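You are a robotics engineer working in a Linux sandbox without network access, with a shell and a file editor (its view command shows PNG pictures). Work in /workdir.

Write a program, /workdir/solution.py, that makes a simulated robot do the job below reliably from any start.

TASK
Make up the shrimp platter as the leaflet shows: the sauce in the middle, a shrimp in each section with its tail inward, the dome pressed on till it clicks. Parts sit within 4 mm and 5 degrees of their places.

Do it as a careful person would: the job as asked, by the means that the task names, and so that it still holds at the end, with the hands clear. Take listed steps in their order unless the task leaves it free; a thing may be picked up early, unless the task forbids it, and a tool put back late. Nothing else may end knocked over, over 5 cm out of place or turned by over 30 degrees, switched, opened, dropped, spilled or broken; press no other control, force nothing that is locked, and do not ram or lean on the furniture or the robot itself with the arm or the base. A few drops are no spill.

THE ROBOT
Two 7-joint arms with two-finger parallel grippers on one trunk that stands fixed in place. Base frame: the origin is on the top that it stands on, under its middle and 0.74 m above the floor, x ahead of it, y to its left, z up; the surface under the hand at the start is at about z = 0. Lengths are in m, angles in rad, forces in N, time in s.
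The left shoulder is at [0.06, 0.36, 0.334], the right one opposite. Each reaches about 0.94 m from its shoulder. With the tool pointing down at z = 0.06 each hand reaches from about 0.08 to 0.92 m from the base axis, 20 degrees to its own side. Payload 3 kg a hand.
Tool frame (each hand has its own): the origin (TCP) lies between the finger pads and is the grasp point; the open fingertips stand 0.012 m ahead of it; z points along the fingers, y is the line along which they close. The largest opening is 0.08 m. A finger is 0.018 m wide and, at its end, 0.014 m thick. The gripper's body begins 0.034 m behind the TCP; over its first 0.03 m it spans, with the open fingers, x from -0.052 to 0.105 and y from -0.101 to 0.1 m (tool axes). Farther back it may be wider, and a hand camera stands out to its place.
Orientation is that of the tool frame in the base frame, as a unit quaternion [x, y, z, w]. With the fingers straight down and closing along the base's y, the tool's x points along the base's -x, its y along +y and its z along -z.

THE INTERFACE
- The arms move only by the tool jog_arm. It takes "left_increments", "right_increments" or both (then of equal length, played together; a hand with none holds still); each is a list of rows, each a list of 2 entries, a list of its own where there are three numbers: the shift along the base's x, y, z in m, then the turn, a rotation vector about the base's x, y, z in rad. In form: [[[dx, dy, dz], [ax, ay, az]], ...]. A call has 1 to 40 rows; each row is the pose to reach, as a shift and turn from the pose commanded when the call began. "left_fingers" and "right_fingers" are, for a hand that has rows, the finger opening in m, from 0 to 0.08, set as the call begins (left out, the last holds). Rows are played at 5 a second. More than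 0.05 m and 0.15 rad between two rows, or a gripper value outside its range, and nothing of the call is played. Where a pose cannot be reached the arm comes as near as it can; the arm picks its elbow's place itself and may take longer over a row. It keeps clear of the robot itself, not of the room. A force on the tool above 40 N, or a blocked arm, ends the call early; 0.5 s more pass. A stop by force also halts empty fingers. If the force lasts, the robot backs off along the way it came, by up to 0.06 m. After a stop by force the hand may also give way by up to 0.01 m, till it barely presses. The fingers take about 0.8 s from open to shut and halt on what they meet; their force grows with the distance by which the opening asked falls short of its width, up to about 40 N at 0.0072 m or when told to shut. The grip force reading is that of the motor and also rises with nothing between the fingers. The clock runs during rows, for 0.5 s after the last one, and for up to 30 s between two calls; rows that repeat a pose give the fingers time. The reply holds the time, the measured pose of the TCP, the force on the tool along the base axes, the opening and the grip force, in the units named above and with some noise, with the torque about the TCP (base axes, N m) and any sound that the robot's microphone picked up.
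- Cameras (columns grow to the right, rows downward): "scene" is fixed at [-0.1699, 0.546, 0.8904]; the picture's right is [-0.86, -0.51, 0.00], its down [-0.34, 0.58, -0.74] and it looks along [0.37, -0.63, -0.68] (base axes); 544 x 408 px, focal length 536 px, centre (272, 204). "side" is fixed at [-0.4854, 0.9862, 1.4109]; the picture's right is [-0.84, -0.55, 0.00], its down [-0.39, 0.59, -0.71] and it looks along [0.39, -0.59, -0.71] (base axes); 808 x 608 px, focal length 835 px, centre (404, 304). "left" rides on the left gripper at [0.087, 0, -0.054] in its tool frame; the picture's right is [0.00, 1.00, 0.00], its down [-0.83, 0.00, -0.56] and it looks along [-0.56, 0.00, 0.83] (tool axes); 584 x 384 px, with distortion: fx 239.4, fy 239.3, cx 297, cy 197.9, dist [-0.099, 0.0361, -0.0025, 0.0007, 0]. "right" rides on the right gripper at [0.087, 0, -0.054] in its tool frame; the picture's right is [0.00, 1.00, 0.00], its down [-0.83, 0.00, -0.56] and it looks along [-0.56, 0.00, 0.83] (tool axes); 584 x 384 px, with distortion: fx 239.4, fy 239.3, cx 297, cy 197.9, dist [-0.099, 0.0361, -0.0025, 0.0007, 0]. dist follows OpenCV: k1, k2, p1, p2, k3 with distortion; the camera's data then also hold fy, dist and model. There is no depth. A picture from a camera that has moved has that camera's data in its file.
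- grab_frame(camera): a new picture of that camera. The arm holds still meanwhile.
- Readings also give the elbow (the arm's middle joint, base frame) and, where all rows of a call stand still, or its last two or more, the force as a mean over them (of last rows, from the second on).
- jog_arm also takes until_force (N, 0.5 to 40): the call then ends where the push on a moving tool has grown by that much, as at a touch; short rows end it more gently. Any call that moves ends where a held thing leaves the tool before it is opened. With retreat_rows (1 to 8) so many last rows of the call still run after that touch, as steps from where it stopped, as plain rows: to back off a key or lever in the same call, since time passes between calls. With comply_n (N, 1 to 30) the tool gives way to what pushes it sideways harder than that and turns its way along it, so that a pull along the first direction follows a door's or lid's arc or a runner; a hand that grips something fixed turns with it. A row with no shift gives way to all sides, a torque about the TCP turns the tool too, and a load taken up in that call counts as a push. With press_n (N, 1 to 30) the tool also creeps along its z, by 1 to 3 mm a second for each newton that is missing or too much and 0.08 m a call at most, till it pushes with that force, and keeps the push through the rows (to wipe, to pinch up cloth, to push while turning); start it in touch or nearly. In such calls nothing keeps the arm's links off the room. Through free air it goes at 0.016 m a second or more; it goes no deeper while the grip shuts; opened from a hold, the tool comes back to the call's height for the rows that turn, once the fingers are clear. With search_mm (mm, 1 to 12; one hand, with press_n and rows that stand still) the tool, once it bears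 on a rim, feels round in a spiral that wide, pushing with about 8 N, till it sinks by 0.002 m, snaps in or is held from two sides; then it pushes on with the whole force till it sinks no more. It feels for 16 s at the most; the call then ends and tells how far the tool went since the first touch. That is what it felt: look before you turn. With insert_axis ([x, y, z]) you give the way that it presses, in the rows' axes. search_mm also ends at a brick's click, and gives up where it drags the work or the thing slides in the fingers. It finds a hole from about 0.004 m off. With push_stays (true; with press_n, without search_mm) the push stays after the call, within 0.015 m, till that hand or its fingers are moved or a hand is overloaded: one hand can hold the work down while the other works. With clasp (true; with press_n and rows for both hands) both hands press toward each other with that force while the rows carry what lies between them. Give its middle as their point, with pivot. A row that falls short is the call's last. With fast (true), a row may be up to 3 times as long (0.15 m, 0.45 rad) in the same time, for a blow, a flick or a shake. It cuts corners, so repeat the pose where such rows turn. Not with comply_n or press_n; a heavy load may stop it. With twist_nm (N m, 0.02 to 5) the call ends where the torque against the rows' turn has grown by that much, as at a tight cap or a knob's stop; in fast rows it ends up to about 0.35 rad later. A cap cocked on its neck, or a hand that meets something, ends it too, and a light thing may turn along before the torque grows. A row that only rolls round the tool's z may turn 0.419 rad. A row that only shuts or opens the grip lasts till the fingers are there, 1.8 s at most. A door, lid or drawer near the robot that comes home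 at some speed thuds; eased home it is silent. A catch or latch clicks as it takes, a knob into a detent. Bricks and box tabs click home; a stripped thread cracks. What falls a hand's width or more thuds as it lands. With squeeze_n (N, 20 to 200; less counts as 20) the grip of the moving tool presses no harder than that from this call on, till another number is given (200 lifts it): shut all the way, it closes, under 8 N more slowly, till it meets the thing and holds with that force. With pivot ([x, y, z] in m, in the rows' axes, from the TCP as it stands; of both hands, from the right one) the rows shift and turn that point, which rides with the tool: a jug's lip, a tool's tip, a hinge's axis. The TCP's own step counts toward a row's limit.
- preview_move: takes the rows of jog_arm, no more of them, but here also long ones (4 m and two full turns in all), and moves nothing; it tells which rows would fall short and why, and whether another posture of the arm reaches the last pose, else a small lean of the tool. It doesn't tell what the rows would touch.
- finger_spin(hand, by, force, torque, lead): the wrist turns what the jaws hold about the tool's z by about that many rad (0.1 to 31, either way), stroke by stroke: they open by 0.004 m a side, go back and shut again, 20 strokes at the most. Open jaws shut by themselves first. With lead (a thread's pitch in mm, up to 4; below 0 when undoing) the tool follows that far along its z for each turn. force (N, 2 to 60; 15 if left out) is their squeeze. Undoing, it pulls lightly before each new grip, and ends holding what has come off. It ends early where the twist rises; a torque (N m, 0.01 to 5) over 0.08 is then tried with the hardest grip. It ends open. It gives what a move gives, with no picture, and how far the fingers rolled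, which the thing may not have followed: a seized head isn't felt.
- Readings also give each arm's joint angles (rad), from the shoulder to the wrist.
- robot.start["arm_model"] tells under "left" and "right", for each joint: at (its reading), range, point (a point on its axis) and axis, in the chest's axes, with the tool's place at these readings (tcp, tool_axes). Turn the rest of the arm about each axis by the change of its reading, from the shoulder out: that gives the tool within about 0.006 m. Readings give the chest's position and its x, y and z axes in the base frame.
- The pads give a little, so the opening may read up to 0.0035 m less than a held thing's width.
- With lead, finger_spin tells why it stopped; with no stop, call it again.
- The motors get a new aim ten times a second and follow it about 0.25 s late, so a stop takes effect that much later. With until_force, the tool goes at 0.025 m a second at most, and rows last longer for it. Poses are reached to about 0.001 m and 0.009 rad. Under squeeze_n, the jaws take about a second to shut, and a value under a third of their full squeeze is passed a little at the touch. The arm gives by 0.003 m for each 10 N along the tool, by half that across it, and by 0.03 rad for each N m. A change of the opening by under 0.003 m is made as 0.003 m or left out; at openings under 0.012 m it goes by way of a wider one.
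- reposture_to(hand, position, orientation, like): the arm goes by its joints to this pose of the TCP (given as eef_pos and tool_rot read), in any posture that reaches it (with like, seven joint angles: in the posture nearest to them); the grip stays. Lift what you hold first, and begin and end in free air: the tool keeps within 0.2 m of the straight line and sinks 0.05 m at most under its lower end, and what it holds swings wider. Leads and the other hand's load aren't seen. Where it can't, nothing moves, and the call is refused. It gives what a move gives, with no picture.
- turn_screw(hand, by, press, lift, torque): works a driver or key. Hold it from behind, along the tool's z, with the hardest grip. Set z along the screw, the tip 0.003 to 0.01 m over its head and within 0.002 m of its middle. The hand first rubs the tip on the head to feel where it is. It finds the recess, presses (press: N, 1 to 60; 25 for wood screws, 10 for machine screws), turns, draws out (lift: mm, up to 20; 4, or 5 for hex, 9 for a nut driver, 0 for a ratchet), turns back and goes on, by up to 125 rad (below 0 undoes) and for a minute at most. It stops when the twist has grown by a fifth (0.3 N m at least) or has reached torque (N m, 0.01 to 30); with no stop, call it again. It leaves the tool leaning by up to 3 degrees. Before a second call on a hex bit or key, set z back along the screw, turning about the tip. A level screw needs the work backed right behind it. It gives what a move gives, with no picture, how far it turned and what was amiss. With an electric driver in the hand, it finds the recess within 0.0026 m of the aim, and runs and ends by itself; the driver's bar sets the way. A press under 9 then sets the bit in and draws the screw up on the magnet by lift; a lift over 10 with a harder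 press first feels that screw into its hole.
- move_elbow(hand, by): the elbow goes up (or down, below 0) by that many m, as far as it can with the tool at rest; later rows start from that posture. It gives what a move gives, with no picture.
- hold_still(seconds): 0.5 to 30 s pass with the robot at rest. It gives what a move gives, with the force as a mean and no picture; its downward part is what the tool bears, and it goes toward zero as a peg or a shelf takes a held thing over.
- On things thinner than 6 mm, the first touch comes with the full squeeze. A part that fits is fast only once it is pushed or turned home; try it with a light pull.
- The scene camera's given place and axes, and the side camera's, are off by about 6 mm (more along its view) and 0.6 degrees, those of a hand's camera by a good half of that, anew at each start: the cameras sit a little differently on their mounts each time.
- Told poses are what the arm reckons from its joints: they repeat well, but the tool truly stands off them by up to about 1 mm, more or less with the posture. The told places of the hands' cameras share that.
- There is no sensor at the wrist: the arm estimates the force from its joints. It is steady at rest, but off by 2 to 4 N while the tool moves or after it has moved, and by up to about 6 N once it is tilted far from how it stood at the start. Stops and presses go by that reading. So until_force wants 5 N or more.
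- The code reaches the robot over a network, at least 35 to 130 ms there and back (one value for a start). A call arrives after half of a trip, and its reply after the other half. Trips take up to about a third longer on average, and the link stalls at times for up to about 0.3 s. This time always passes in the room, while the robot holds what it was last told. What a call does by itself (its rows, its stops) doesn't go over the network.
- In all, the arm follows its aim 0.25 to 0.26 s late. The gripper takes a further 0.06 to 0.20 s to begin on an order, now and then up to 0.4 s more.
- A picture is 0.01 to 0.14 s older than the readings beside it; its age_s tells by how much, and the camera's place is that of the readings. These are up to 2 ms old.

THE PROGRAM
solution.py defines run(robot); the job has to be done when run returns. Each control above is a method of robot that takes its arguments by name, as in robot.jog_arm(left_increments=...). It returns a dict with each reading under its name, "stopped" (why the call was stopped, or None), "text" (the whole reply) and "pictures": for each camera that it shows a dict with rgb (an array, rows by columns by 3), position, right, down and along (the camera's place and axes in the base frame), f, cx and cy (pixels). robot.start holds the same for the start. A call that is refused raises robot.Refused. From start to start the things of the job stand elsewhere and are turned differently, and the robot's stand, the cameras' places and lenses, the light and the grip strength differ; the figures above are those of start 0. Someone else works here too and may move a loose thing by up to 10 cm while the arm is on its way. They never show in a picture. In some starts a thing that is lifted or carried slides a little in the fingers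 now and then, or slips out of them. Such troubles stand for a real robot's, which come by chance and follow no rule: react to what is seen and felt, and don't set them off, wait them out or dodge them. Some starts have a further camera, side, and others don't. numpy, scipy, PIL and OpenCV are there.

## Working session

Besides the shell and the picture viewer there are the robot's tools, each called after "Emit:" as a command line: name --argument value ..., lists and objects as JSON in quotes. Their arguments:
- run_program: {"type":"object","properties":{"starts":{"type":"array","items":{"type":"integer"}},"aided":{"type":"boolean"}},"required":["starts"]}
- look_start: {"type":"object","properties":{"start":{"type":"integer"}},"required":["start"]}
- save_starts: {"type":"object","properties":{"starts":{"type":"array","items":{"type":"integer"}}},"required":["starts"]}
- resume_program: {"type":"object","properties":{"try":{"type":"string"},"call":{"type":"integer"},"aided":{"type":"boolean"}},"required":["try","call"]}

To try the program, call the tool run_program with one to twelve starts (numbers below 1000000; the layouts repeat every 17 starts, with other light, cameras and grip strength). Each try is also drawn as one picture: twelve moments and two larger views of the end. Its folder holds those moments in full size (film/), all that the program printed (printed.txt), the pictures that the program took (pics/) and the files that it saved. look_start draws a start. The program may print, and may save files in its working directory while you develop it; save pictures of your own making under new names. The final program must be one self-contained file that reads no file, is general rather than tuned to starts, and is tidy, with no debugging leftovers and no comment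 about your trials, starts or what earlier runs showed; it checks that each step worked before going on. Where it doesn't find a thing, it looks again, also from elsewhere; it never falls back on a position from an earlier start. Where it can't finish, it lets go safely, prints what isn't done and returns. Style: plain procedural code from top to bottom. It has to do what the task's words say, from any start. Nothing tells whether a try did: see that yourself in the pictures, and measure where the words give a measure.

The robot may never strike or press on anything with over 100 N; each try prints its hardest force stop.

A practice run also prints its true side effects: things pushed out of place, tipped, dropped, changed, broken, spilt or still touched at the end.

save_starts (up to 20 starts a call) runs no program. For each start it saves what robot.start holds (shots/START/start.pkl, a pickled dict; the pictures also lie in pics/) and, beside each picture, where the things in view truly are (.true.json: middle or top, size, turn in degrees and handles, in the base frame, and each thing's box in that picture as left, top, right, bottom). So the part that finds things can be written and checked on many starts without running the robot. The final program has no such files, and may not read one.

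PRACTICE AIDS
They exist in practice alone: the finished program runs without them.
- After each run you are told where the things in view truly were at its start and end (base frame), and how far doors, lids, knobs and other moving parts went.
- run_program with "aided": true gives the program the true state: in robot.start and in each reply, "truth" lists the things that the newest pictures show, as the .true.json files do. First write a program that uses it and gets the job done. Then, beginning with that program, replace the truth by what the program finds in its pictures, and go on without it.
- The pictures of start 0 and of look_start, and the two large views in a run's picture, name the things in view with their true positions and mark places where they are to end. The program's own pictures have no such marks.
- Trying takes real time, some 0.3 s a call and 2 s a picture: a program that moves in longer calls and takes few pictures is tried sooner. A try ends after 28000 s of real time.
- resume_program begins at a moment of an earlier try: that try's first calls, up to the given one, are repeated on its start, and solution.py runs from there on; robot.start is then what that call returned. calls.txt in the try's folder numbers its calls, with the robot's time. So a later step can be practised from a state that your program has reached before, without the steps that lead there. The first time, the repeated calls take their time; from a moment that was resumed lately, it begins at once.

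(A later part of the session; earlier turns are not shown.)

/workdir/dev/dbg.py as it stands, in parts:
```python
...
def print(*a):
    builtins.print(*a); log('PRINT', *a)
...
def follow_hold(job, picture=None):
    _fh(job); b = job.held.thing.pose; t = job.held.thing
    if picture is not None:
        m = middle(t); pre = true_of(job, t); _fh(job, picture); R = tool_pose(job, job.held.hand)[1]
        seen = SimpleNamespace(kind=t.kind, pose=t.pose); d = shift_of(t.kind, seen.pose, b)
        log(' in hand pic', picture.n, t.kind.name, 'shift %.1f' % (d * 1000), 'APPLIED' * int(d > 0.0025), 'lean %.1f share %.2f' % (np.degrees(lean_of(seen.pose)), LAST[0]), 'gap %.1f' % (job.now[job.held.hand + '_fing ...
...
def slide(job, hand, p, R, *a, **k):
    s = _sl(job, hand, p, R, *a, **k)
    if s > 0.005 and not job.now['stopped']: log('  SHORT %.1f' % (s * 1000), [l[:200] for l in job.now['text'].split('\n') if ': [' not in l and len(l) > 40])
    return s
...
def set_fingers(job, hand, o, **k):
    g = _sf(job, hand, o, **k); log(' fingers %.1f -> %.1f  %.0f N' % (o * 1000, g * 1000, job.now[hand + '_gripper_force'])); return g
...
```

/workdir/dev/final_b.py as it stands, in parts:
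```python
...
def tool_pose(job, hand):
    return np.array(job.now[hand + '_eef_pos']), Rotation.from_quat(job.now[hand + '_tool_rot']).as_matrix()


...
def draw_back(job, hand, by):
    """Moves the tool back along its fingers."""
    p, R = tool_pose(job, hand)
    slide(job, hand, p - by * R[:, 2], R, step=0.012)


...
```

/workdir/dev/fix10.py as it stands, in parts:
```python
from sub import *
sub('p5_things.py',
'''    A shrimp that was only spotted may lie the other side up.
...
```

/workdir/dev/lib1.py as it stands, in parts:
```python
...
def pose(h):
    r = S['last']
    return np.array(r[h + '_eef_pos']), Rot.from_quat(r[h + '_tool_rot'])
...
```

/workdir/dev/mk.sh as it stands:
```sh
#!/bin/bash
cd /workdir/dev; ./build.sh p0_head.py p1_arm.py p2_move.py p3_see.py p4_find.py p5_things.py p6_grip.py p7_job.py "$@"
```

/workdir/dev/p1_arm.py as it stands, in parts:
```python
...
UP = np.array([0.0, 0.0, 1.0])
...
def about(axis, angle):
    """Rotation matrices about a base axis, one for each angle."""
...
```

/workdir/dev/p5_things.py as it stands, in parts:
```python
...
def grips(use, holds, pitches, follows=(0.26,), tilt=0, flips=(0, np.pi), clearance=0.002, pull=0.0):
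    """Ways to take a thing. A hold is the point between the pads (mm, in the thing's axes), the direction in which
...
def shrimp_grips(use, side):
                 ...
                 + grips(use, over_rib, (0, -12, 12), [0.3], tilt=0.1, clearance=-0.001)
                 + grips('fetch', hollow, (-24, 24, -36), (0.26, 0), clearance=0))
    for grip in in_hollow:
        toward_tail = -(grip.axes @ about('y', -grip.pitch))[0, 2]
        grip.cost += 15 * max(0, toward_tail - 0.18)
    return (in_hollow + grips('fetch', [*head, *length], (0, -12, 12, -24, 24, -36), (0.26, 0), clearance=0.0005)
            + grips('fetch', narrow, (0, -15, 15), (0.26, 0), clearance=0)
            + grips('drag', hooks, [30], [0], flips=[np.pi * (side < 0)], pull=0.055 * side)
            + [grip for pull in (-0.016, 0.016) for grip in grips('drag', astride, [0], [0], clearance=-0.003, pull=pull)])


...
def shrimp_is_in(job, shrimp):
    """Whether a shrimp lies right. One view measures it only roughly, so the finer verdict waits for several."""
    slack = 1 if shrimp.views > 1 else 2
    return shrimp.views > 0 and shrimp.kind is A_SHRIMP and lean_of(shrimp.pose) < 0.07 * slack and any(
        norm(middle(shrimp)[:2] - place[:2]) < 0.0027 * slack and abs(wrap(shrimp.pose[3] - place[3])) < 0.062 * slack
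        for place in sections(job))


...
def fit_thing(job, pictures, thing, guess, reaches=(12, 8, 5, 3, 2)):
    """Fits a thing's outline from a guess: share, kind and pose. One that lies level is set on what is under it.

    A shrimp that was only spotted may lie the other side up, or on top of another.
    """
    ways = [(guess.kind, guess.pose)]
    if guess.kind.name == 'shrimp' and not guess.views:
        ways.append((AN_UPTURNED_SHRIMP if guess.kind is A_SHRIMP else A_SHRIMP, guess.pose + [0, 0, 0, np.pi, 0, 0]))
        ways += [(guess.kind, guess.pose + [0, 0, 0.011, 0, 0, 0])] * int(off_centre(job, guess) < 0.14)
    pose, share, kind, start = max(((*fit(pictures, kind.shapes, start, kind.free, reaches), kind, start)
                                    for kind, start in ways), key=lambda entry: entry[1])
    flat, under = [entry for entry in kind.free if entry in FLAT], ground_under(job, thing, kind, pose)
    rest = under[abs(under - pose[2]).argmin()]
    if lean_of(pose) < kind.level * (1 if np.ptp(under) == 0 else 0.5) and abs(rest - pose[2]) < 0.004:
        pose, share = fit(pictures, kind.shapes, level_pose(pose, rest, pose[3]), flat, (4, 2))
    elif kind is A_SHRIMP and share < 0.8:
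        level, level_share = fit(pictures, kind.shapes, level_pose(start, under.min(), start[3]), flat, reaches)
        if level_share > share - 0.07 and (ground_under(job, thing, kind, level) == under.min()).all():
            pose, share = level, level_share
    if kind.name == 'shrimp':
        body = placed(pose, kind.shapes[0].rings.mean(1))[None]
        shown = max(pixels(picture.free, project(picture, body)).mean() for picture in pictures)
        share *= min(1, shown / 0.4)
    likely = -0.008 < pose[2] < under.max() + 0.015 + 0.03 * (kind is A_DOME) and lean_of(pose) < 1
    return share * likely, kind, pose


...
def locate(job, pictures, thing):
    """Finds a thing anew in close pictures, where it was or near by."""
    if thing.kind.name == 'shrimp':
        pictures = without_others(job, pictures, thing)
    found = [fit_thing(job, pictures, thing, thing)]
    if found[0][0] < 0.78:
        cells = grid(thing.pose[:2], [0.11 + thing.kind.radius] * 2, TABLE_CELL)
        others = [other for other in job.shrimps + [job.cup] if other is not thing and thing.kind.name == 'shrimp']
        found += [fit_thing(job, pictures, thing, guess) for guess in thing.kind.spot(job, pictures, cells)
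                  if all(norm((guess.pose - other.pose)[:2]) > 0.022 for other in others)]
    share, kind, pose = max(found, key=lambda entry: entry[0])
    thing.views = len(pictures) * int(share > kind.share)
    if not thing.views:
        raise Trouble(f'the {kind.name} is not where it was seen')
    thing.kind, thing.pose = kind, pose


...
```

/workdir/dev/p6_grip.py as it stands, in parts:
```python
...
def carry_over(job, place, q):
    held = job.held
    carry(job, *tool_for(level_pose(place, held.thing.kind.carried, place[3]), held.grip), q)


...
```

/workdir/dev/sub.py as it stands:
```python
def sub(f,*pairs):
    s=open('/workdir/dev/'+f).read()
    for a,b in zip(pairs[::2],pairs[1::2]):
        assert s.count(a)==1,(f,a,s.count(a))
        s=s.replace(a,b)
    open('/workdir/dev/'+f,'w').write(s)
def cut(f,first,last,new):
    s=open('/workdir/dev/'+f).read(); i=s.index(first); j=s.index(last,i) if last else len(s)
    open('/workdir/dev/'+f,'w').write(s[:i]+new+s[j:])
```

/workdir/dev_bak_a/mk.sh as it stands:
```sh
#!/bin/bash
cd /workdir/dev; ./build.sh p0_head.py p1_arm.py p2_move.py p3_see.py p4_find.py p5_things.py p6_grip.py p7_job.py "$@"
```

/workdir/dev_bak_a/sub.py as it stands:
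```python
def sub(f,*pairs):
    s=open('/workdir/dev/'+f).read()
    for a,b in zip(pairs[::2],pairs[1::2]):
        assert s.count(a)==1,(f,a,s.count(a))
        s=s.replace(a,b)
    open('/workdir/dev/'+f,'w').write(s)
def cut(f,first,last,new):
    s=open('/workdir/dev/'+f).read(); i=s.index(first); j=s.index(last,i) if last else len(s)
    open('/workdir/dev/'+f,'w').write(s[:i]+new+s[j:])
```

View /workdir/dev/m3.png

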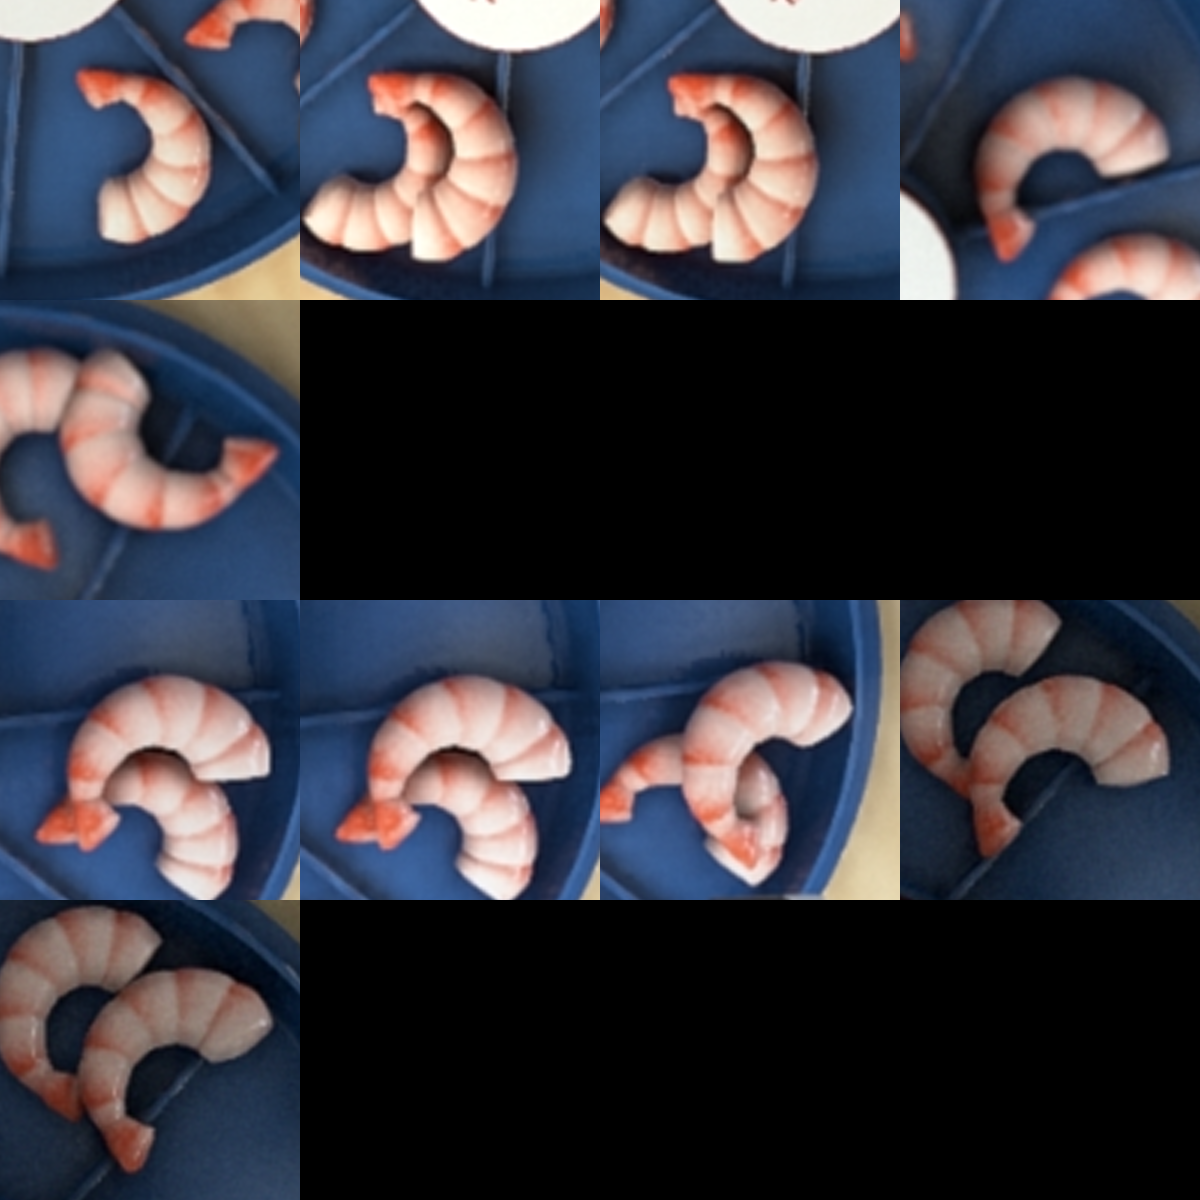

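```bash
cd /workdir/dev; cat > inj3.py <<'E'

ROUNDS = 12
RNG = np.random.default_rng(); DROP_AT = [2, 5]; BUDGET = 1000
class Budget(BaseException): pass
_command2 = command
def command(job, control, **a):
    if NCALL[0] > BUDGET: raise Budget()
    return _command2(job, control, **a)
_lis = lay_in_section
def lay_in_section(job, place, q):
    held = job.held; done = [s for s in job.shrimps if s is not held.thing and shrimp_is_in(job, s)]
    near = [s for s in done if norm((s.pose - place)[:2]) < 0.08]
    if DROP_AT and len(done) >= DROP_AT[0] and near:
        DROP_AT.pop(0)
        carry_over(job, place, q)
        p, R = tool_pose(job, held.hand)
        inward = (job.platter[:3] - p) * [1, 1, 0]; inward /= norm(inward)
        d = RNG.uniform(-0.005, 0.015) * inward + RNG.uniform(0.4, 1.0) * (near[0].pose - place)[:3] * [1, 1, 0] + 0.005 * UP
        slide(job, held.hand, p + d, R @ about('y', RNG.uniform(-0.3, 0.3)))
        print('INJECT drop', NCALL[0], (d * 1000).round())
        set_fingers(job, held.hand, 0.0225); set_fingers(job, held.hand, 0.04); draw_back(job, held.hand, 0.01); set_fingers(job, held.hand, held.asked, rows=5)
        follow_hold(job)
    _lis(job, place, q)
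_run2 = run
def run(robot):
    try: _run2(robot)
    except Budget: print('BUDGET')
E
sed -n '120,150p' dbg.py; ./mk.sh dbg.py inj3.py
```

```text
        d = np.array(o['centre']) - c
        if 'cooked' in o['name']:
            a = np.radians(P[0]['yaw']) + np.round((np.arctan2(d[1], d[0]) - np.radians(P[0]['yaw'])) / (np.pi / 4)) * np.pi / 4
            e = (d @ about('z', a) - [0.0867, 0.002, 0.003]) * 1000
            out.append('%.1f/%d/%d' % (norm(e), wrap(o['yaw'] - np.degrees(a), 360), o['tilt']))
        elif 'cocktail' in o['name'] or 'dome' in o['name']: out.append('%s %.1f z%d' % (o['name'][-4:], norm(d[:2]) * 1000, o['centre'][2] * 1000))
    print('VERDICT', ' '.join(out))
_rh = raise_hands
def raise_hands(job):
    if job.now['time'] < 1: return _rh(job)
    for hand in SIDE:
        if tool_pose(job, hand)[0][2] < 0.14: draw_back(job, hand, 0.1)
_fw = find_way
def find_way(job, hand, goal):
    t = time.process_time(); w = _fw(job, hand, goal)
    if len(w) > 2: log('  VIAS', len(w) - 1, 't %.1f' % (time.process_time() - t), goal)
    return w
_run = run
def run(robot):
    t = time.process_time()
    try: _run(robot)
    except Exception: print(traceback.format_exc()[-900:])
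    job = JOB[0]
    if getattr(job, 'truth', None): verdict(job)
    pickle.dump({k: getattr(job, k, None) for k in ('platter',)}, open('end.pkl', 'wb'))
    print('calls', NCALL[0], 'pics', NPIC[0], 'time %.0f cpu %.0f' % (job.now['time'], time.process_time() - t))
_lift = lift
def lift(job):
    try: _lift(job)
    finally: log(' lifted gap %.1f %.0f N' % (job.now[job.held.hand + '_finger_gap'] * 1000, job.now[job.held.hand + '_gripper_force']))
```

Emit:
run_program --starts '[601,603,604,606]' --aided true

```text
start 601: the program ran to its end; ended at 1415 s after 922 calls; force stops 0; side effects: none; picture: runs/056_start601/film.png
truly, at the start (base frame, m): blue shrimp platter middle [0.341, 0.171, 0.012], turned -92.0 degrees; cocktail sauce cup middle [0.488, -0.092, 0.026], turned -147.0 degrees; cooked shrimp middle [0.121, 0.024, 0.008], turned -132.0 degrees; cooked shrimp middle [0.268, -0.24, 0.016], turned 19.0 degrees; cooked shrimp middle [0.495, -0.204, 0.016], turned -77.0 degrees; cooked shrimp middle [0.319, -0.016, 0.016], turned 175.0 degrees; cooked shrimp middle [0.179, -0.195, 0.008], turned -166.0 degrees; cooked shrimp middle [0.277, -0.148, 0.016], turned -104.0 degrees; cooked shrimp middle [0.354, -0.134, 0.016], turned 177.0 degrees; cooked shrimp middle [0.434, -0.207, 0.016], turned -81.0 degrees; clear platter dome middle [0.393, 0.499, 0.042], turned -108.0 degrees; shrimp platter leaflet middle [0.642, -0.215, 0.133], turned -90.0 degrees; blue cutting board middle [0.358, -0.11, 0.004], turned -90.0 degrees; chicken piece middle [0.367, -0.31, 0.02], turned -97.0 degrees; chicken piece middle [0.367, -0.371, 0.02], turned -71.0 degrees; celery piece middle [0.306, -0.31, 0.017], turned -75.0 degrees
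truly, at the end (base frame, m): blue shrimp platter middle [0.341, 0.171, 0.012], turned -92.0 degrees; cocktail sauce cup middle [0.341, 0.171, 0.025], turned 123.0 degrees; cooked shrimp middle [0.341, 0.084, 0.015], turned -92.0 degrees; cooked shrimp middle [0.428, 0.171, 0.015], turned -1.0 degrees; cooked shrimp middle [0.279, 0.11, 0.015], turned -138.0 degrees; cooked shrimp middle [0.253, 0.173, 0.015], turned 180.0 degrees; cooked shrimp middle [0.4, 0.11, 0.015], turned -48.0 degrees; cooked shrimp middle [0.402, 0.233, 0.015], turned 43.0 degrees; cooked shrimp middle [0.341, 0.258, 0.015], turned 88.0 degrees; cooked shrimp middle [0.28, 0.233, 0.015], turned 133.0 degrees; clear platter dome middle [0.341, 0.171, 0.056], turned -108.0 degrees; blue cutting board middle [0.357, -0.11, 0.004], turned -90.0 degrees
INJECT drop 167 [-8. 26.  5.]
the shrimp has slipped out of the fingers; looking again
something is in the way of the shrimp; looking again
stopped (right hand): the held thing left the tool; the commanded pose is now the measured one; looking again
INJECT drop 604 [-19.  51.   5.]
the shrimp has slipped out of the fingers; looking again
the shrimp is not where it was seen; looking again
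The shrimp platter is made up and its dome has clicked home.
VERDICT  cup 0.0 z25 1.1/0/0 1.1/1/0 0.4/-1/0 1.6/2/0 1.9/-1/0 1.8/0/0 1.1/0/0 0.4/0/0 dome 0.0 z56
calls 922 pics 143 time 1415 cpu 184

start 603: the program ran to its end; ended at 1125 s after 743 calls; force stops 0; side effects: none; picture: runs/056_start603/film.png
truly, at the start (base frame, m): blue shrimp platter middle [0.344, 0.277, 0.012], turned -91.0 degrees; cocktail sauce cup middle [0.448, 0.073, 0.026], turned -90.0 degrees; cooked shrimp middle [0.35, -0.046, 0.016], turned -94.0 degrees; cooked shrimp middle [0.505, -0.094, 0.014], turned -1.0 degrees; cooked shrimp middle [0.086, 0.098, 0.008], turned -3.0 degrees; cooked shrimp middle [0.36, 0.075, 0.016], turned -30.0 degrees; cooked shrimp middle [0.166, -0.104, 0.008], turned -138.0 degrees; cooked shrimp middle [0.344, -0.121, 0.016], turned 56.0 degrees; cooked shrimp middle [0.438, -0.013, 0.016], turned -117.0 degrees; cooked shrimp middle [0.473, -0.218, 0.008], turned -96.0 degrees; clear platter dome middle [0.279, 0.595, 0.042], turned 92.0 degrees; shrimp platter leaflet middle [0.642, -0.115, 0.133], turned -90.0 degrees; blue cutting board middle [0.358, -0.01, 0.004], turned -90.0 degrees; chicken piece middle [0.367, -0.21, 0.02], turned -97.0 degrees; celery piece middle [0.306, -0.21, 0.017], turned -75.0 degrees; chicken piece middle [0.367, -0.271, 0.02], turned -70.0 degrees
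truly, at the end (base frame, m): blue shrimp platter middle [0.344, 0.278, 0.012], turned -91.0 degrees; cocktail sauce cup middle [0.343, 0.279, 0.025], turned -180.0 degrees; cooked shrimp middle [0.405, 0.34, 0.015], turned 43.0 degrees; cooked shrimp middle [0.257, 0.277, 0.015], turned -179.0 degrees; cooked shrimp middle [0.282, 0.338, 0.015], turned 135.0 degrees; cooked shrimp middle [0.431, 0.279, 0.015], turned -2.0 degrees; cooked shrimp middle [0.283, 0.216, 0.015], turned -134.0 degrees; cooked shrimp middle [0.404, 0.218, 0.015], turned -48.0 degrees; cooked shrimp middle [0.341, 0.364, 0.015], turned 89.0 degrees; cooked shrimp middle [0.344, 0.191, 0.015], turned -91.0 degrees; clear platter dome middle [0.344, 0.278, 0.056], turned 91.0 degrees; blue cutting board middle [0.358, -0.01, 0.004], turned -90.0 degrees
INJECT drop 148 [13. 43.  5.]
the shrimp has slipped out of the fingers; looking again
INJECT drop 436 [36. 16.  5.]
the shrimp has slipped out of the fingers; looking again
The shrimp platter is made up and its dome has clicked home.
VERDICT  cup 1.4 z25 0.3/-1/0 0.6/2/0 1.0/1/0 0.6/-1/0 0.3/2/0 1.9/-2/0 2.6/0/0 0.6/0/0 dome 0.0 z56
calls 743 pics 110 time 1125 cpu 104

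start 604: the program ran to its end; ended at 934 s after 636 calls; force stops 0; side effects: none; picture: runs/056_start604/film.png
truly, at the start (base frame, m): blue shrimp platter middle [0.368, 0.28, 0.012], turned -90.0 degrees; cocktail sauce cup middle [0.259, -0.101, 0.026], turned 178.0 degrees; cooked shrimp middle [0.197, 0.066, 0.012], turned 173.0 degrees; cooked shrimp middle [0.474, -0.23, 0.008], turned 9.0 degrees; cooked shrimp middle [0.497, -0.005, 0.016], turned -177.0 degrees; cooked shrimp middle [0.345, -0.003, 0.016], turned -17.0 degrees; cooked shrimp middle [0.502, 0.102, 0.015], turned 76.0 degrees; cooked shrimp middle [0.331, -0.141, 0.015], turned -172.0 degrees; cooked shrimp middle [0.124, -0.002, 0.008], turned -10.0 degrees; cooked shrimp middle [0.477, -0.108, 0.016], turned -87.0 degrees; clear platter dome middle [0.272, 0.613, 0.042], turned -106.0 degrees; shrimp platter leaflet middle [0.64, -0.109, 0.133], turned -90.0 degrees; blue cutting board middle [0.358, -0.01, 0.004], turned -90.0 degrees
truly, at the end (base frame, m): blue shrimp platter middle [0.368, 0.28, 0.012], turned -90.0 degrees; cocktail sauce cup middle [0.369, 0.28, 0.025], turned 88.0 degrees; cooked shrimp middle [0.431, 0.221, 0.015], turned -43.0 degrees; cooked shrimp middle [0.366, 0.367, 0.015], turned 88.0 degrees; cooked shrimp middle [0.455, 0.282, 0.015], turned 1.0 degrees; cooked shrimp middle [0.305, 0.34, 0.015], turned 133.0 degrees; cooked shrimp middle [0.308, 0.217, 0.015], turned -135.0 degrees; cooked shrimp middle [0.426, 0.343, 0.015], turned 47.0 degrees; cooked shrimp middle [0.371, 0.193, 0.015], turned -87.0 degrees; cooked shrimp middle [0.282, 0.278, 0.015], turned -180.0 degrees; clear platter dome middle [0.368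, 0.28, 0.056], turned -106.0 degrees; blue cutting board middle [0.358, -0.01, 0.004], turned -90.0 degrees
truly, parts that move: third window sash turns from 0 (shut) to 80 (open) degrees: 0 at the start, 0 to 0 on the way, 0 at the end; small cooker dial turns from 0 (shut) to 180 (open) degrees: 0 at the start, 0 to 0 on the way, 0 at the end
INJECT drop 189 [-28.  34.   5.]
the shrimp has slipped out of the fingers; looking again
INJECT drop 414 [-8. 34.  5.]
the shrimp has slipped out of the fingers; looking again
The shrimp platter is made up and its dome has clicked home.
VERDICT  cup 1.0 z25 0.9/2/0 0.3/-2/0 0.3/1/0 0.3/-2/0 0.3/0/0 1.9/2/0 1.0/3/0 0.7/0/0 dome 0.0 z56
calls 636 pics 91 time 934 cpu 90

start 606: the program ran to its end; ended at 1075 s after 720 calls; force stops 0; side effects: none; picture: runs/056_start606/film.png
truly, at the start (base frame, m): blue shrimp platter middle [0.408, 0.282, 0.012], turned -97.0 degrees; cocktail sauce cup middle [0.49, 0.078, 0.026], turned -176.0 degrees; cooked shrimp middle [0.24, -0.085, 0.016], turned -80.0 degrees; cooked shrimp middle [0.265, 0.031, 0.016], turned -179.0 degrees; cooked shrimp middle [0.35, -0.15, 0.013], turned -1.0 degrees; cooked shrimp middle [0.38, -0.016, 0.016], turned -43.0 degrees; cooked shrimp middle [0.06, 0.173, 0.008], turned 21.0 degrees; cooked shrimp middle [0.466, -0.022, 0.016], turned 100.0 degrees; cooked shrimp middle [0.432, -0.158, 0.012], turned -103.0 degrees; cooked shrimp middle [0.502, -0.201, 0.008], turned 176.0 degrees; clear platter dome middle [0.348, 0.585, 0.042], turned 91.0 degrees; shrimp platter leaflet middle [0.647, -0.11, 0.133], turned -90.0 degrees; blue cutting board middle [0.358, -0.01, 0.004], turned -90.0 degrees
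truly, at the end (base frame, m): blue shrimp platter middle [0.408, 0.282, 0.012], turned -97.0 degrees; cocktail sauce cup middle [0.406, 0.283, 0.025], turned 93.0 degrees; cooked shrimp middle [0.4, 0.197, 0.015], turned -97.0 degrees; cooked shrimp middle [0.415, 0.367, 0.015], turned 86.0 degrees; cooked shrimp middle [0.463, 0.216, 0.015], turned -52.0 degrees; cooked shrimp middle [0.474, 0.337, 0.015], turned 37.0 degrees; cooked shrimp middle [0.341, 0.227, 0.015], turned -143.0 degrees; cooked shrimp middle [0.495, 0.274, 0.015], turned -6.0 degrees; cooked shrimp middle [0.353, 0.349, 0.015], turned 129.0 degrees; cooked shrimp middle [0.321, 0.29, 0.015], turned 171.0 degrees; clear platter dome middle [0.408, 0.282, 0.056], turned 92.0 degrees; blue cutting board middle [0.358, -0.01, 0.004], turned -90.0 degrees
truly, parts that move: small cooker dial turns from 0 (shut) to 180 (open) degrees: 0 at the start, 0 to 0 on the way, 0 at the end
INJECT drop 153 [-15.  29.   5.]
the shrimp has slipped out of the fingers; looking again
INJECT drop 354 [69.  7.  5.]
the shrimp has slipped out of the fingers; looking again
something is in the way of the shrimp; looking again
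The shrimp platter is made up and its dome has clicked home.
VERDICT  cup 2.2 z25 1.4/0/0 2.0/3/0 1.1/0/0 1.1/-1/0 0.1/-1/0 0.9/1/0 0.1/1/0 0.9/-2/0 dome 0.0 z56
calls 720 pics 105 time 1075 cpu 115
```

```bash
cd /workdir/dev; for s in 601; do W=150 ./lg 056_start$s 160 900 "choose\|PRINT\|CHECK\|lifted\|found\|feel" | grep -v "feel -\?0\.[0-9] " | sed 's/ \[[-0-9. ]*\]$//' | head -90; done
```

```text
[167] PRINT INJECT drop 167
[171] PRINT the shrimp has slipped out of the fingers
[235] CHECK 0.8/-0.7 26.7/-3.2! 1.1/-0.6
[235] found 8 upturned 0 platter (0.340 0.171 0.000 y-2.0) board [ 357. -110.] [278. 252.] mount [ 3.2 -0.6 -0.3 3.2 7.2 -0.8] [-1.1 1.8 -8. -5.3 0.3 
[235] CH (0.417 0.196 0.012 y-5.2 l14.9) right place op 30 dir 95 pitch 0 cost 0.0 rise 0.0
[242] CH (0.417 0.197 0.010 y-5.0 l15.1) right place op 27 dir 95 pitch 0 follow 0.30 cost 1.8 rise 0.0
[245] CH (0.433 -0.207 0.008 y-81.1) right place op 30 dir 95 pitch 0 cost 0.0 rise 0.0
[258] lifted gap 19.7 18 N
[277] CH (0.266 -0.239 0.008 y20.4) left place op 30 dir -85 pitch 0 cost 0.0 rise 0.0
[292] feel 1.1 [-0.7 -0.7 0.4] z 23.1 F
[294] lifted gap 19.7 18 N
[310] feel 14.3 [ 0.7 -0.3 -14.4] z 40.3 F
[310] PRINT something is in the way of the shrimp
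[325] feel 1.2 [-0.1 -0.6 -1.2] z 24.7 F
[380] CHECK 0.8/-0.7 0.4/-4.1! 26.5/-3.0! 1.1/-0.9
[380] found 8 upturned 0 platter (0.340 0.171 0.000 y-2.0) board [ 357. -110.] [252. 278.] mount [ 3.1 -0.2 -0.5 5.1 6.5 -1.4] [-0.9 1.8 -8. -5.4 -0. 
[380] CH (0.417 0.196 0.012 y-5.0 l16.0) right place op 30 dir -85 pitch 0 cost 0.0 rise 0.0
[387] CH (0.416 0.196 0.011 y-4.7 l13.6) right place op 30 dir -85 pitch -8 cost 1.6 rise 0.6
[398] lifted gap 19.7 18 N
[415] CH (0.280 0.232 0.007 y128.9) right place op 27 dir 95 pitch 0 follow 0.30 cost 1.5 rise 0.0
[427] feel 1.0 [ 0.2 -0.2 -1. ] z 23.4 F
[429] lifted gap 19.7 17 N
[439] CH (0.266 -0.238 0.008 y19.8) left place op 30 dir 95 pitch -8 cost 0.7 rise 0.0
[456] lifted gap 20.3 18 N
[473] CH (0.494 -0.203 0.008 y-75.7) left place op 27 dir -85 pitch -12 follow 0.30 cost 2.5 rise 0.0
[485] feel 1.6 [ 1. -0.5 -1.4] z 24.9 F
[488] CH (0.495 -0.204 0.008 y-76.4) right fetch [ 18. -11. 7.] op 31 dir -165 pitch 0 cost 5.0 rise 0.0
[496] CH (0.495 -0.205 0.007 y-80.4 l38.3) right fetch [ 18. -14. 7.] op 31 dir 180 pitch 24 cost 7.3 rise 0.0
[508] lifted gap 17.7 17 N
[515] PRINT stopped (right hand): the held thing left the tool
[579] CHECK 0.6/-0.3 0.7/0.6 0.9/-0.6 0.4/-1.0 1.1/-0.4
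[579] found 8 upturned 0 platter (0.340 0.171 0.000 y-2.0) board [ 357. -110.] [252. 278.] mount [ 2.9 -0.3 -0.5 5.1 8.2 -2.7] [-0.7 2.2 -7.9 -4.4 -0.
[579] CH (0.374 -0.112 0.008 y47.7) right place op 30 dir 95 pitch 0 cost 0.0 rise 0.0
[594] lifted gap 19.7 17 N
[604] PRINT INJECT drop 604
[608] PRINT the shrimp has slipped out of the fingers
[672] CHECK 0.7/0.4 0.9/-0.7 0.4/-1.0 1.2/-0.4 0.8/0.3
[672] found 8 upturned 1 platter (0.341 0.170 0.000 y-2.0) board [ 357. -111.] [254. 278.] mount [ 3.3 -0.3 -0.4 4.5 7.1 -2.6] [-0.8 2.3 -8. -3.6 -0.5
[672] CH (0.269 0.167 0.016 y36.1 l52.9) right turn [18. 14. 7.] op 31 dir 0 pitch 20 cost 5.6 rise 0.0
[679] PRINT the shrimp is not where it was seen
[728] CHECK 0.7/0.2 0.8/-0.7 0.4/-1.2 1.0/-0.5 0.9/0.3
[728] found 8 upturned 1 platter (0.340 0.171 0.000 y-2.0) board [ 357. -109.] [254. 278.] mount [ 2.8 -0.5 -0.3 4.3 7.9 -0.4] [-1.3 2.3 -8. -4.4 0.2 
[728] CH (0.269 0.168 0.016 y37.3 l53.4) right turn [18. 14. 7.] op 31 dir 0 pitch 20 cost 4.9 rise 0.0
[735] CH (0.254 0.182 0.029 y-1.8 l45.1) left fetch [-3.5 -7. 7. ] op 27 dir 85 pitch 12 follow 0.30 cost 2.5 rise 0.0
[742] CH (0.276 0.162 0.022 y-150.7 l56.0) right drag -4,-15 [13. 3.5 14. ] op 14 dir -135 pitch 0 follow 0.00 cost 9.1 rise 0.0 [ 1.2 0.4 -0. 2.2 0. 
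[749] CH (0.271 0.166 0.017 y-155.3 l45.1) left fetch [ 18. -11. 7.] op 31 dir -165 pitch 0 cost 5.0 rise 0.0
[762] feel 1.0 [ 0.5 -0.5 -0.7] z 40.9 F
[764] lifted gap 17.4 17 N
[773] CH (0.340 -0.060 0.008 y-80.1) right place op 30 dir -85 pitch 0 cost 0.0 rise 0.0
[786] feel 1.0 [-0.3 -0.3 -0.9] z 24.4 F
[788] lifted gap 19.7 18 N
[800] CH (0.179 -0.194 0.000 y-165.1) left place op 30 dir 95 pitch 0 cost 0.0 rise 0.0
[817] lifted gap 19.7 18 N
[833] CH (0.121 0.025 0.000 y-130.5) left place op 30 dir 95 pitch 0 cost 0.0 rise 0.0
[846] lifted gap 19.7 18 N
[884] CHECK 0.6/0.3 1.2/1.1 0.4/-1.2 0.8/0.1 1.2/-2.0 0.8/-0.7 0.5/-1.2 1.1/-0.6
[884] choose dome (0.393 0.499 0.000 y0.0) left place [ 0. 0. 71.] op 56 dir 30 pitch 0 cost 0.0 rise 0.0
[900] lifted gap 28.7 34 N
```

```bash
cd /workdir/dev; W=190 ./lg 056_start601 236 245; echo; W=190 ./lg 056_start601 473 516; for s in 603 604 606; do echo $s;  W=150 ./lg 056_start$s 100 900 "drag\|fetch\|turn\|PRINT\|CHECK\|OUT OF" | sed 's/ \[[-0-9. ]*\]$//' ; done
```

```text
[242] LS [38] (0.417 0.197 0.010 y-5.0 l15.1) moved 1.9 share 0.77 err [-0.2 0.3 -2.6] yaw -0.0 tilt 14 REL [-10.4 25. ] -3.0
[242] CH (0.417 0.197 0.010 y-5.0 l15.1) right place op 27 dir 95 pitch 0 follow 0.30 cost 1.8 rise 0.0 [ 0.6 0.6 0.4 2. -0. 0.3 0.9]
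[245] locate shrimpUP pic [39] (0.436 0.256 -0.006 y50.3 l44.9) moved 64.3 share 0.82 err [ 38.6 27.2 -16.1] yaw 0.0 
[245] OUT OF REACH (0.436 0.256 -0.006 y50.3 l44.9)
[245] CH (0.433 -0.207 0.008 y-81.1) right place op 30 dir 95 pitch 0 cost 0.0 rise 0.0 [ 0.4 0.1 -0. 2.7 0. 0.3 1.7]

[473] PP [71] (0.340 0.171 0.000 y-2.0) [0. 0.] share 0.97
[473] LS [71] (0.427 0.170 0.007 y-1.5) moved 4.7 share 0.97 err [-0.5 -0.7 0. ] yaw -0.5 REL [0.2 0.3] 0.5
[473] CH (0.494 -0.203 0.008 y-75.7) left place op 27 dir -85 pitch -12 follow 0.30 cost 2.5 rise 0.0 [ 0.9 0.7 -0. 1.8 -0. 0.4 -3.4]
[478] LS [72] (0.495 -0.204 0.008 y-76.7) moved 0.7 share 0.99 err [ 0.4 -0.4 0. ] yaw 0.3 
[481] LS [73] (0.495 -0.204 0.008 y-76.4) moved 0.4 share 0.98 err [ 0. -0.1 0. ] yaw 0.6 
[485] feel 1.6 [ 1. -0.5 -1.4] z 24.9 F [-0.5 -2.1 1.8]
[486] fingers 13.0 -> 13.6 1 N
[487] fingers 27.0 -> 26.7 0 N
[488] CH (0.495 -0.204 0.008 y-76.4) right fetch [ 18. -11. 7.] op 31 dir -165 pitch 0 cost 5.0 rise 0.0 [ 0.3 0.2 0. 2.6 -0. 0.4 -0.2]
[496] LS [74] (0.495 -0.205 0.007 y-80.4 l38.3) moved 1.0 share 0.90 err [ 0. -0.1 -1.8] yaw 1.6 tilt 38 
[496] CH (0.495 -0.205 0.007 y-80.4 l38.3) right fetch [ 18. -14. 7.] op 31 dir 180 pitch 24 cost 7.3 rise 0.0 [-0.1 0.3 0.3 2.3 0. 0.7 0.1]
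[500] LS [75] (0.494 -0.205 0.008 y-79.8 l38.5) moved 0.5 share 0.96 err [-0.4 -0.2 -1.6] yaw 2.2 tilt 38 
[500] LS [74, 75] (0.494 -0.205 0.009 y-80.3 l38.2) moved 1.4 share 0.94 
[503] LS [76] (0.495 -0.205 0.008 y-79.8 l38.1) moved 1.4 share 0.94 err [-0. -0.1 -1.7] yaw 2.2 tilt 38 
[503] LS [74, 75, 76] (0.494 -0.205 0.008 y-80.4 l38.2) moved 0.5 share 0.94 
[506] feel 0.3 [-0.3 0.1 -0.1] z 29.0 F [ 0.3 -1.4 -0.5]
[507] fingers 14.0 -> 17.7 17 N
[508] lifted gap 17.7 17 N
[515] DEVIATES [ 0. 0.3 0.6 2.5 -0. 0.5 -2.1] [-0. 0.3 0.6 2.6 -0. 0.5 -2. ]
[515] STOP reposture_to stopped (right hand): the held thing left the tool
[515] PRINT stopped (right hand): the held thing left the tool
603
[148] PRINT INJECT drop 148
[152] PRINT the shrimp has slipped out of the fingers
[208] CHECK 1.2/-1.4 0.9/1.1! 18.7/-40.9!
[208] found 8 upturned 0 platter (0.343 0.277 0.000 y-0.8) board [359. -10.] [252. 278.] mount [-0.6 0.6 10. 0.9 -0.4 -8. ] [ 1.3 -0.8 -7.4 2. 1.1 -5.
[208] CH (0.419 0.259 0.016 y-41.6 l27.0) left fetch [-21. -13. 3.5] op 19 dir 180 pitch 0 cost 10.0 rise 0.0
[222] CH (0.419 0.259 0.015 y-41.8 l26.7) left drag -12,11 [ 18. -11. 15.] op 14 dir 180 pitch 0 follow 0.00 cost 12.3 rise 0.0 [ 0.3 0. 0. 2.8 -0. 0.
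[227] CH (0.420 0.266 0.013 y-35.3 l13.9) left drag -9,-13 [-1.5 10. 12. ] op 12 dir 90 pitch 0 follow 0.00 cost 11.3 rise 0.9 [ 0.2 0. 0.1 2.8 -0. 0.
[249] CH (0.419 0.265 0.014 y-41.1 l48.2) right drag -11,-12 [-1.5 10. 12. ] op 12 dir -90 pitch 0 follow 0.00 cost 15.6 rise 2.2 [ 1. 0.8 -0. 1.4 0. 
[252] CH (0.419 0.265 0.015 y-43.0 l55.9) right drag -11,-12 [-1.5 10. 12. ] op 12 dir -90 pitch 0 follow 0.00 cost 14.4 rise 1.4 [ 1. 0.8 0. 1.4 -0. 
[255] CH (0.402 0.286 -0.005 y-99.0 l40.6) right drag -4,15 [16.5 -2. 14.5] op 14 dir 25 pitch 0 follow 0.00 cost 35.9 rise 1.7 [ 1.1 0.8 0. 1.4 -0. 0
[259] CH (0.419 0.262 0.014 y-34.8 l24.7) right fetch [-21. -13. 3.5] op 19 dir 0 pitch 0 cost 10.1 rise 0.0
[436] PRINT INJECT drop 436
[440] PRINT the shrimp has slipped out of the fingers
[501] CHECK 0.3/-0.9 1.8/-1.0 3.0/-3.5! 1.0/-1.3 25.2/-45.9! 1.4/-0.3
[501] found 8 upturned 0 platter (0.344 0.277 0.000 y-1.0) board [357. -10.] [252. 278.] mount [-0.9 0.6 9.9 0.5 0.1 -6. ] [ 1.3 -0.8 -7.8 2.5 0.3 -1.
[501] CH (0.381 0.208 0.013 y-91.9) right drag -16,1 [-1.5 10. 12. ] op 12 dir -90 pitch 0 follow 0.00 cost 9.0 rise 0.0 [ 1.1 0.6 -0. 1.8 0. 0.7 -0.5
[519] CH (0.375 0.202 0.012 y-78.5 l29.7) right fetch [ 18. -14. 7.] op 31 dir 180 pitch 24 cost 8.2 rise 0.6
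[703] CHECK 0.3/0.2 0.2/2.6 1.8/-2.3 0.8/-0.6 0.8/1.7 0.6/0.8 2.3/-0.5 1.2/-1.2
[743] PRINT The shrimp platter is made up and its dome has clicked home.
[743] PRINT VERDICT cup 1.4 z25 0.3/-1/0 0.6/2/0 1.0/1/0 0.6/-1/0 0.3/2/0 1.9/-2/0 2.6/0/0 0.6/0/0 dome 0.0 z56
[743] PRINT calls 743 pics 110 time 1125 cpu 104
604
[106] CH (0.331 -0.135 0.008 y-169.9 l38.3) left fetch [ 18. -14. 7.] op 31 dir 180 pitch 24 cost 7.3 rise 0.0
[189] PRINT INJECT drop 189
[193] PRINT the shrimp has slipped out of the fingers
[255] CHECK 0.9/-4.4! 26.7/-39.2! 1.6/1.0
[255] found 8 upturned 0 platter (0.367 0.280 0.000 y0.0) board [358. -10.] [252. 276.] mount [ 1.5 1.9 -0.2 1.3 2.3 -0.6]
[367] CH (0.499 0.102 0.008 y76.9 l18.6) right fetch [ 18. -11. 7.] op 31 dir 15 pitch 24 cost 7.0 rise 0.0
[414] PRINT INJECT drop 414
[418] PRINT the shrimp has slipped out of the fingers
[477] CHECK 0.5/0.4 1.1/1.4 1.6/0.9 0.6/-2.4 0.6/-0.0 29.8/6.7!
[477] found 8 upturned 0 platter (0.367 0.280 0.000 y0.0) board [359. -10.] [252. 278.] mount [ 1.3 2. -0.2 2.2 2.5 -1.3]
[596] CHECK 1.4/2.6 0.6/-0.0 0.3/0.8 1.1/1.5 0.6/-2.4 0.5/-0.1 1.7/1.1 0.5/-2.0
[636] PRINT The shrimp platter is made up and its dome has clicked home.
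[636] PRINT VERDICT cup 1.0 z25 0.9/2/0 0.3/-2/0 0.3/1/0 0.3/-2/0 0.3/0/0 1.9/2/0 1.0/3/0 0.7/0/0 dome 0.0 z56
[636] PRINT calls 636 pics 91 time 934 cpu 90
606
[153] PRINT INJECT drop 153
[157] PRINT the shrimp has slipped out of the fingers
[215] CHECK 1.2/0.9 33.2/-3.2! 0.4/-1.2
[215] found 8 upturned 0 platter (0.407 0.282 0.000 y-7.0) board [358. -10.] [252. 276.] mount [ 3. -0.2 -6. -5. 1.7 -0.7] [ 3.3 -0.7 -6.2 -0.4 -2.5 -
[354] PRINT INJECT drop 354
[358] PRINT the shrimp has slipped out of the fingers
[421] CHECK 0.9/0.2 1.7/0.0 1.5/0.7 0.2/-1.2 16.3/65.9!
[421] found 7 upturned 0 platter (0.408 0.282 0.000 y-7.3) board [358. -10.] [252. 276.] mount [ 2.8 0.5 -5.8 -3.6 2.1 0.9] [ 3.5 -0.3 -6.1 0.4 -2.7 -
[421] CH (0.419 0.353 0.016 y148.7 l9.8) left fetch [ 18. -11. 7.] op 31 dir 15 pitch 0 cost 5.0 rise 0.0
[475] PRINT something is in the way of the shrimp
[535] CHECK 0.9/-0.0 1.7/0.1 1.8/2.9 0.0/-1.2 1.5/0.8
[535] found 8 upturned 0 platter (0.407 0.282 0.000 y-7.3) board [358. -10.] [252. 276.] mount [ 2.6 0.1 -5.9 -4.8 2.8 -0.7] [ 3.5 -0.2 -6.2 1. -2.7 -
[603] CH (0.059 0.172 0.000 y22.9) right fetch [ 18. -14. 7.] op 31 dir 180 pitch 0 cost 5.3 rise 0.0
[681] CHECK 0.9/0.0 0.3/-1.0 1.7/0.2 0.7/-2.0 1.8/2.9 0.1/-1.3 0.3/0.7 1.4/0.8
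[720] PRINT The shrimp platter is made up and its dome has clicked home.
[720] PRINT VERDICT cup 2.2 z25 1.4/0/0 2.0/3/0 1.1/0/0 1.1/-1/0 0.1/-1/0 0.9/1/0 0.1/1/0 0.9/-2/0 dome 0.0 z56
[720] PRINT calls 720 pics 105 time 1075 cpu 115
```

```bash
cd /workdir/dev; cat > fix11.py <<'E'
from sub import *
sub('p5_things.py',
'''    likely = -0.008 < pose[2] < under.max()''','''    likely = under.min() - 0.008 < pose[2] < under.max()''',
'''    share, kind, pose = max(found, key=lambda entry: entry[0])
    thing.views''','''    share, kind, pose = max(found, key=lambda entry: entry[0] - 0.1 * (norm((entry[2] - thing.pose)[:2]) > 0.03))
    thing.views''',
'''            + [grip for pull in (-0.016, 0.016) for grip in grips('drag', astride, [0], [0], clearance=-0.003, pull=pull)])
''','''            + grips('drag', astride, [0], [0], clearance=-0.003, pull=0.016)
            + grips('drag', astride, [0], [0], clearance=-0.003, pull=-0.016))
''')
E
python fix11.py; grep -n "under.min() - 0.008" p5_things.py; awk 'length>120{print FILENAME": "FNR}' p?_*.py; grep -n "fit_thing(" p?_*.py
```

```text
152:    likely = under.min() - 0.008 < pose[2] < under.max() + 0.015 + 0.03 * (kind is A_DOME) and lean_of(pose) < 1
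p5_things.py:129:def fit_thing(job, pictures, thing, guess, reaches=(12, 8, 5, 3, 2)):
p5_things.py:174:    found = [fit_thing(job, pictures, thing, thing)]
p5_things.py:178:        found += [fit_thing(job, pictures, thing, guess) for guess in thing.kind.spot(job, pictures, cells)
p5_things.py:218:                shrimp.score, shrimp.kind, shrimp.pose = fit_thing(job, without_others(job, pictures), shrimp, shrimp)
p5_things.py:223:        shrimp.score, shrimp.kind, shrimp.pose = fit_thing(job, without_others(job, pictures, shrimp), shrimp, shrimp)
p5_things.py:263:        share, spot.kind, spot.pose = fit_thing(job, pictures, spot, spot, (4, 3, 2))
```

```bash
cd /workdir/dev; cat > fix12.py <<'E'
from sub import *
sub('p5_things.py',
'''        share *= min(1, shown / 0.4)
    likely = under.min() - 0.008 < pose[2]''','''        share *= min(1, shown / 0.4) * (pose[2] > under.min() - 0.008)
    likely = -0.008 < pose[2]''')
E
python fix12.py; sed -n 129,156p p5_things.py; sed -i "s/^        if (run\[-3:\] in.*continue/        if run[:3]=='054' and ((run[-3:] in ('514','516') and call>800) or (run[-3:]=='513' and call>830) or (run[-3:]=='515' and call>780)): continue/" pile.py; (python pile.py 054_start513 054_start514 056_start601 056_start604 > a.txt 2>&1 &  python pile.py 054_start515 056_start603 056_start606 > b.txt 2>&1; wait); cat a.txt b.txt | sed 's/np.float64//g'
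```

```text
def fit_thing(job, pictures, thing, guess, reaches=(12, 8, 5, 3, 2)):
    """Fits a thing's outline from a guess: share, kind and pose. One that lies level is set on what is under it.

    A shrimp that was only spotted may lie the other side up, or on top of another.
    """
    ways = [(guess.kind, guess.pose)]
    if guess.kind.name == 'shrimp' and not guess.views:
        ways.append((AN_UPTURNED_SHRIMP if guess.kind is A_SHRIMP else A_SHRIMP, guess.pose + [0, 0, 0, np.pi, 0, 0]))
        ways += [(guess.kind, guess.pose + [0, 0, 0.011, 0, 0, 0])] * int(off_centre(job, guess) < 0.14)
    pose, share, kind, start = max(((*fit(pictures, kind.shapes, start, kind.free, reaches), kind, start)
                                    for kind, start in ways), key=lambda entry: entry[1])
    flat, under = [entry for entry in kind.free if entry in FLAT], ground_under(job, thing, kind, pose)
    rest = under[abs(under - pose[2]).argmin()]
    if lean_of(pose) < kind.level * (1 if np.ptp(under) == 0 else 0.5) and abs(rest - pose[2]) < 0.004:
        pose, share = fit(pictures, kind.shapes, level_pose(pose, rest, pose[3]), flat, (4, 2))
    elif kind is A_SHRIMP and share < 0.8:
        level, level_share = fit(pictures, kind.shapes, level_pose(start, under.min(), start[3]), flat, reaches)
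        if level_share > share - 0.07 and (ground_under(job, thing, kind, level) == under.min()).all():
            pose, share = level, level_share
    if kind.name == 'shrimp':
        body = placed(pose, kind.shapes[0].rings.mean(1))[None]
        shown = max(pixels(picture.free, project(picture, body)).mean() for picture in pictures)
        share *= min(1, shown / 0.4) * (pose[2] > under.min() - 0.008)
    likely = -0.008 < pose[2] < under.max() + 0.015 + 0.03 * (kind is A_DOME) and lean_of(pose) < 1
    return share * likely, kind, pose


def without_others(job, pictures, shrimp=None):
054_start513 345 6 t 7.5 []
054_start513 689 8 t 9.1 [(0.76)]
054_start513 774 8 t 11.8 MISS(z15 t0) []
054_start513 824 8 t 11.8 [(0.7)]
054_start514 331 6 t 7.2 []
054_start514 529 8 t 9.6 [(0.75)]
054_start514 614 8 t 8.6 [(0.77)]
056_start601 235 3 t 6.3 []
056_start601 380 4 t 7.3 []
056_start601 672 6 t 10.4 BAD(8/0 flip z24 t46) MISS(z15 t0) [(0.68)]
056_start601 728 6 t 10.3 BAD(8/0 flip z24 t46) MISS(z15 t0) [(0.64)]
056_start604 255 3 t 4.4 []
056_start604 477 6 t 6.3 []
054_start515 336 6 t 7.6 [(0.76)]
054_start515 565 8 t 10.6 MISS(z24 t12) [(0.8), (0.8)]
054_start515 611 8 t 10.1 [(0.75)]
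054_start515 728 8 t 9.9 BAD(7/-9 z26 t15) [(0.79), (0.74), (0.74)]
054_start515 776 8 t 9.9 BAD(7/-9 z26 t15) [(0.75), (0.71)]
056_start603 208 3 t 5.7 [(0.78)]
056_start603 501 6 t 7.1 [(0.76)]
056_start606 215 3 t 4.6 []
056_start606 421 6 t 7.4 MISS(z15 t0) [(0.79)]
```

```bash
cd /workdir/dev; ./mk.sh dbg.py; df -h /workdir | tail -1; du -sh /workdir/runs
```

```text
/dev/vda        252G  8.3G   73G  11% /
6.7G	/workdir/runs
```

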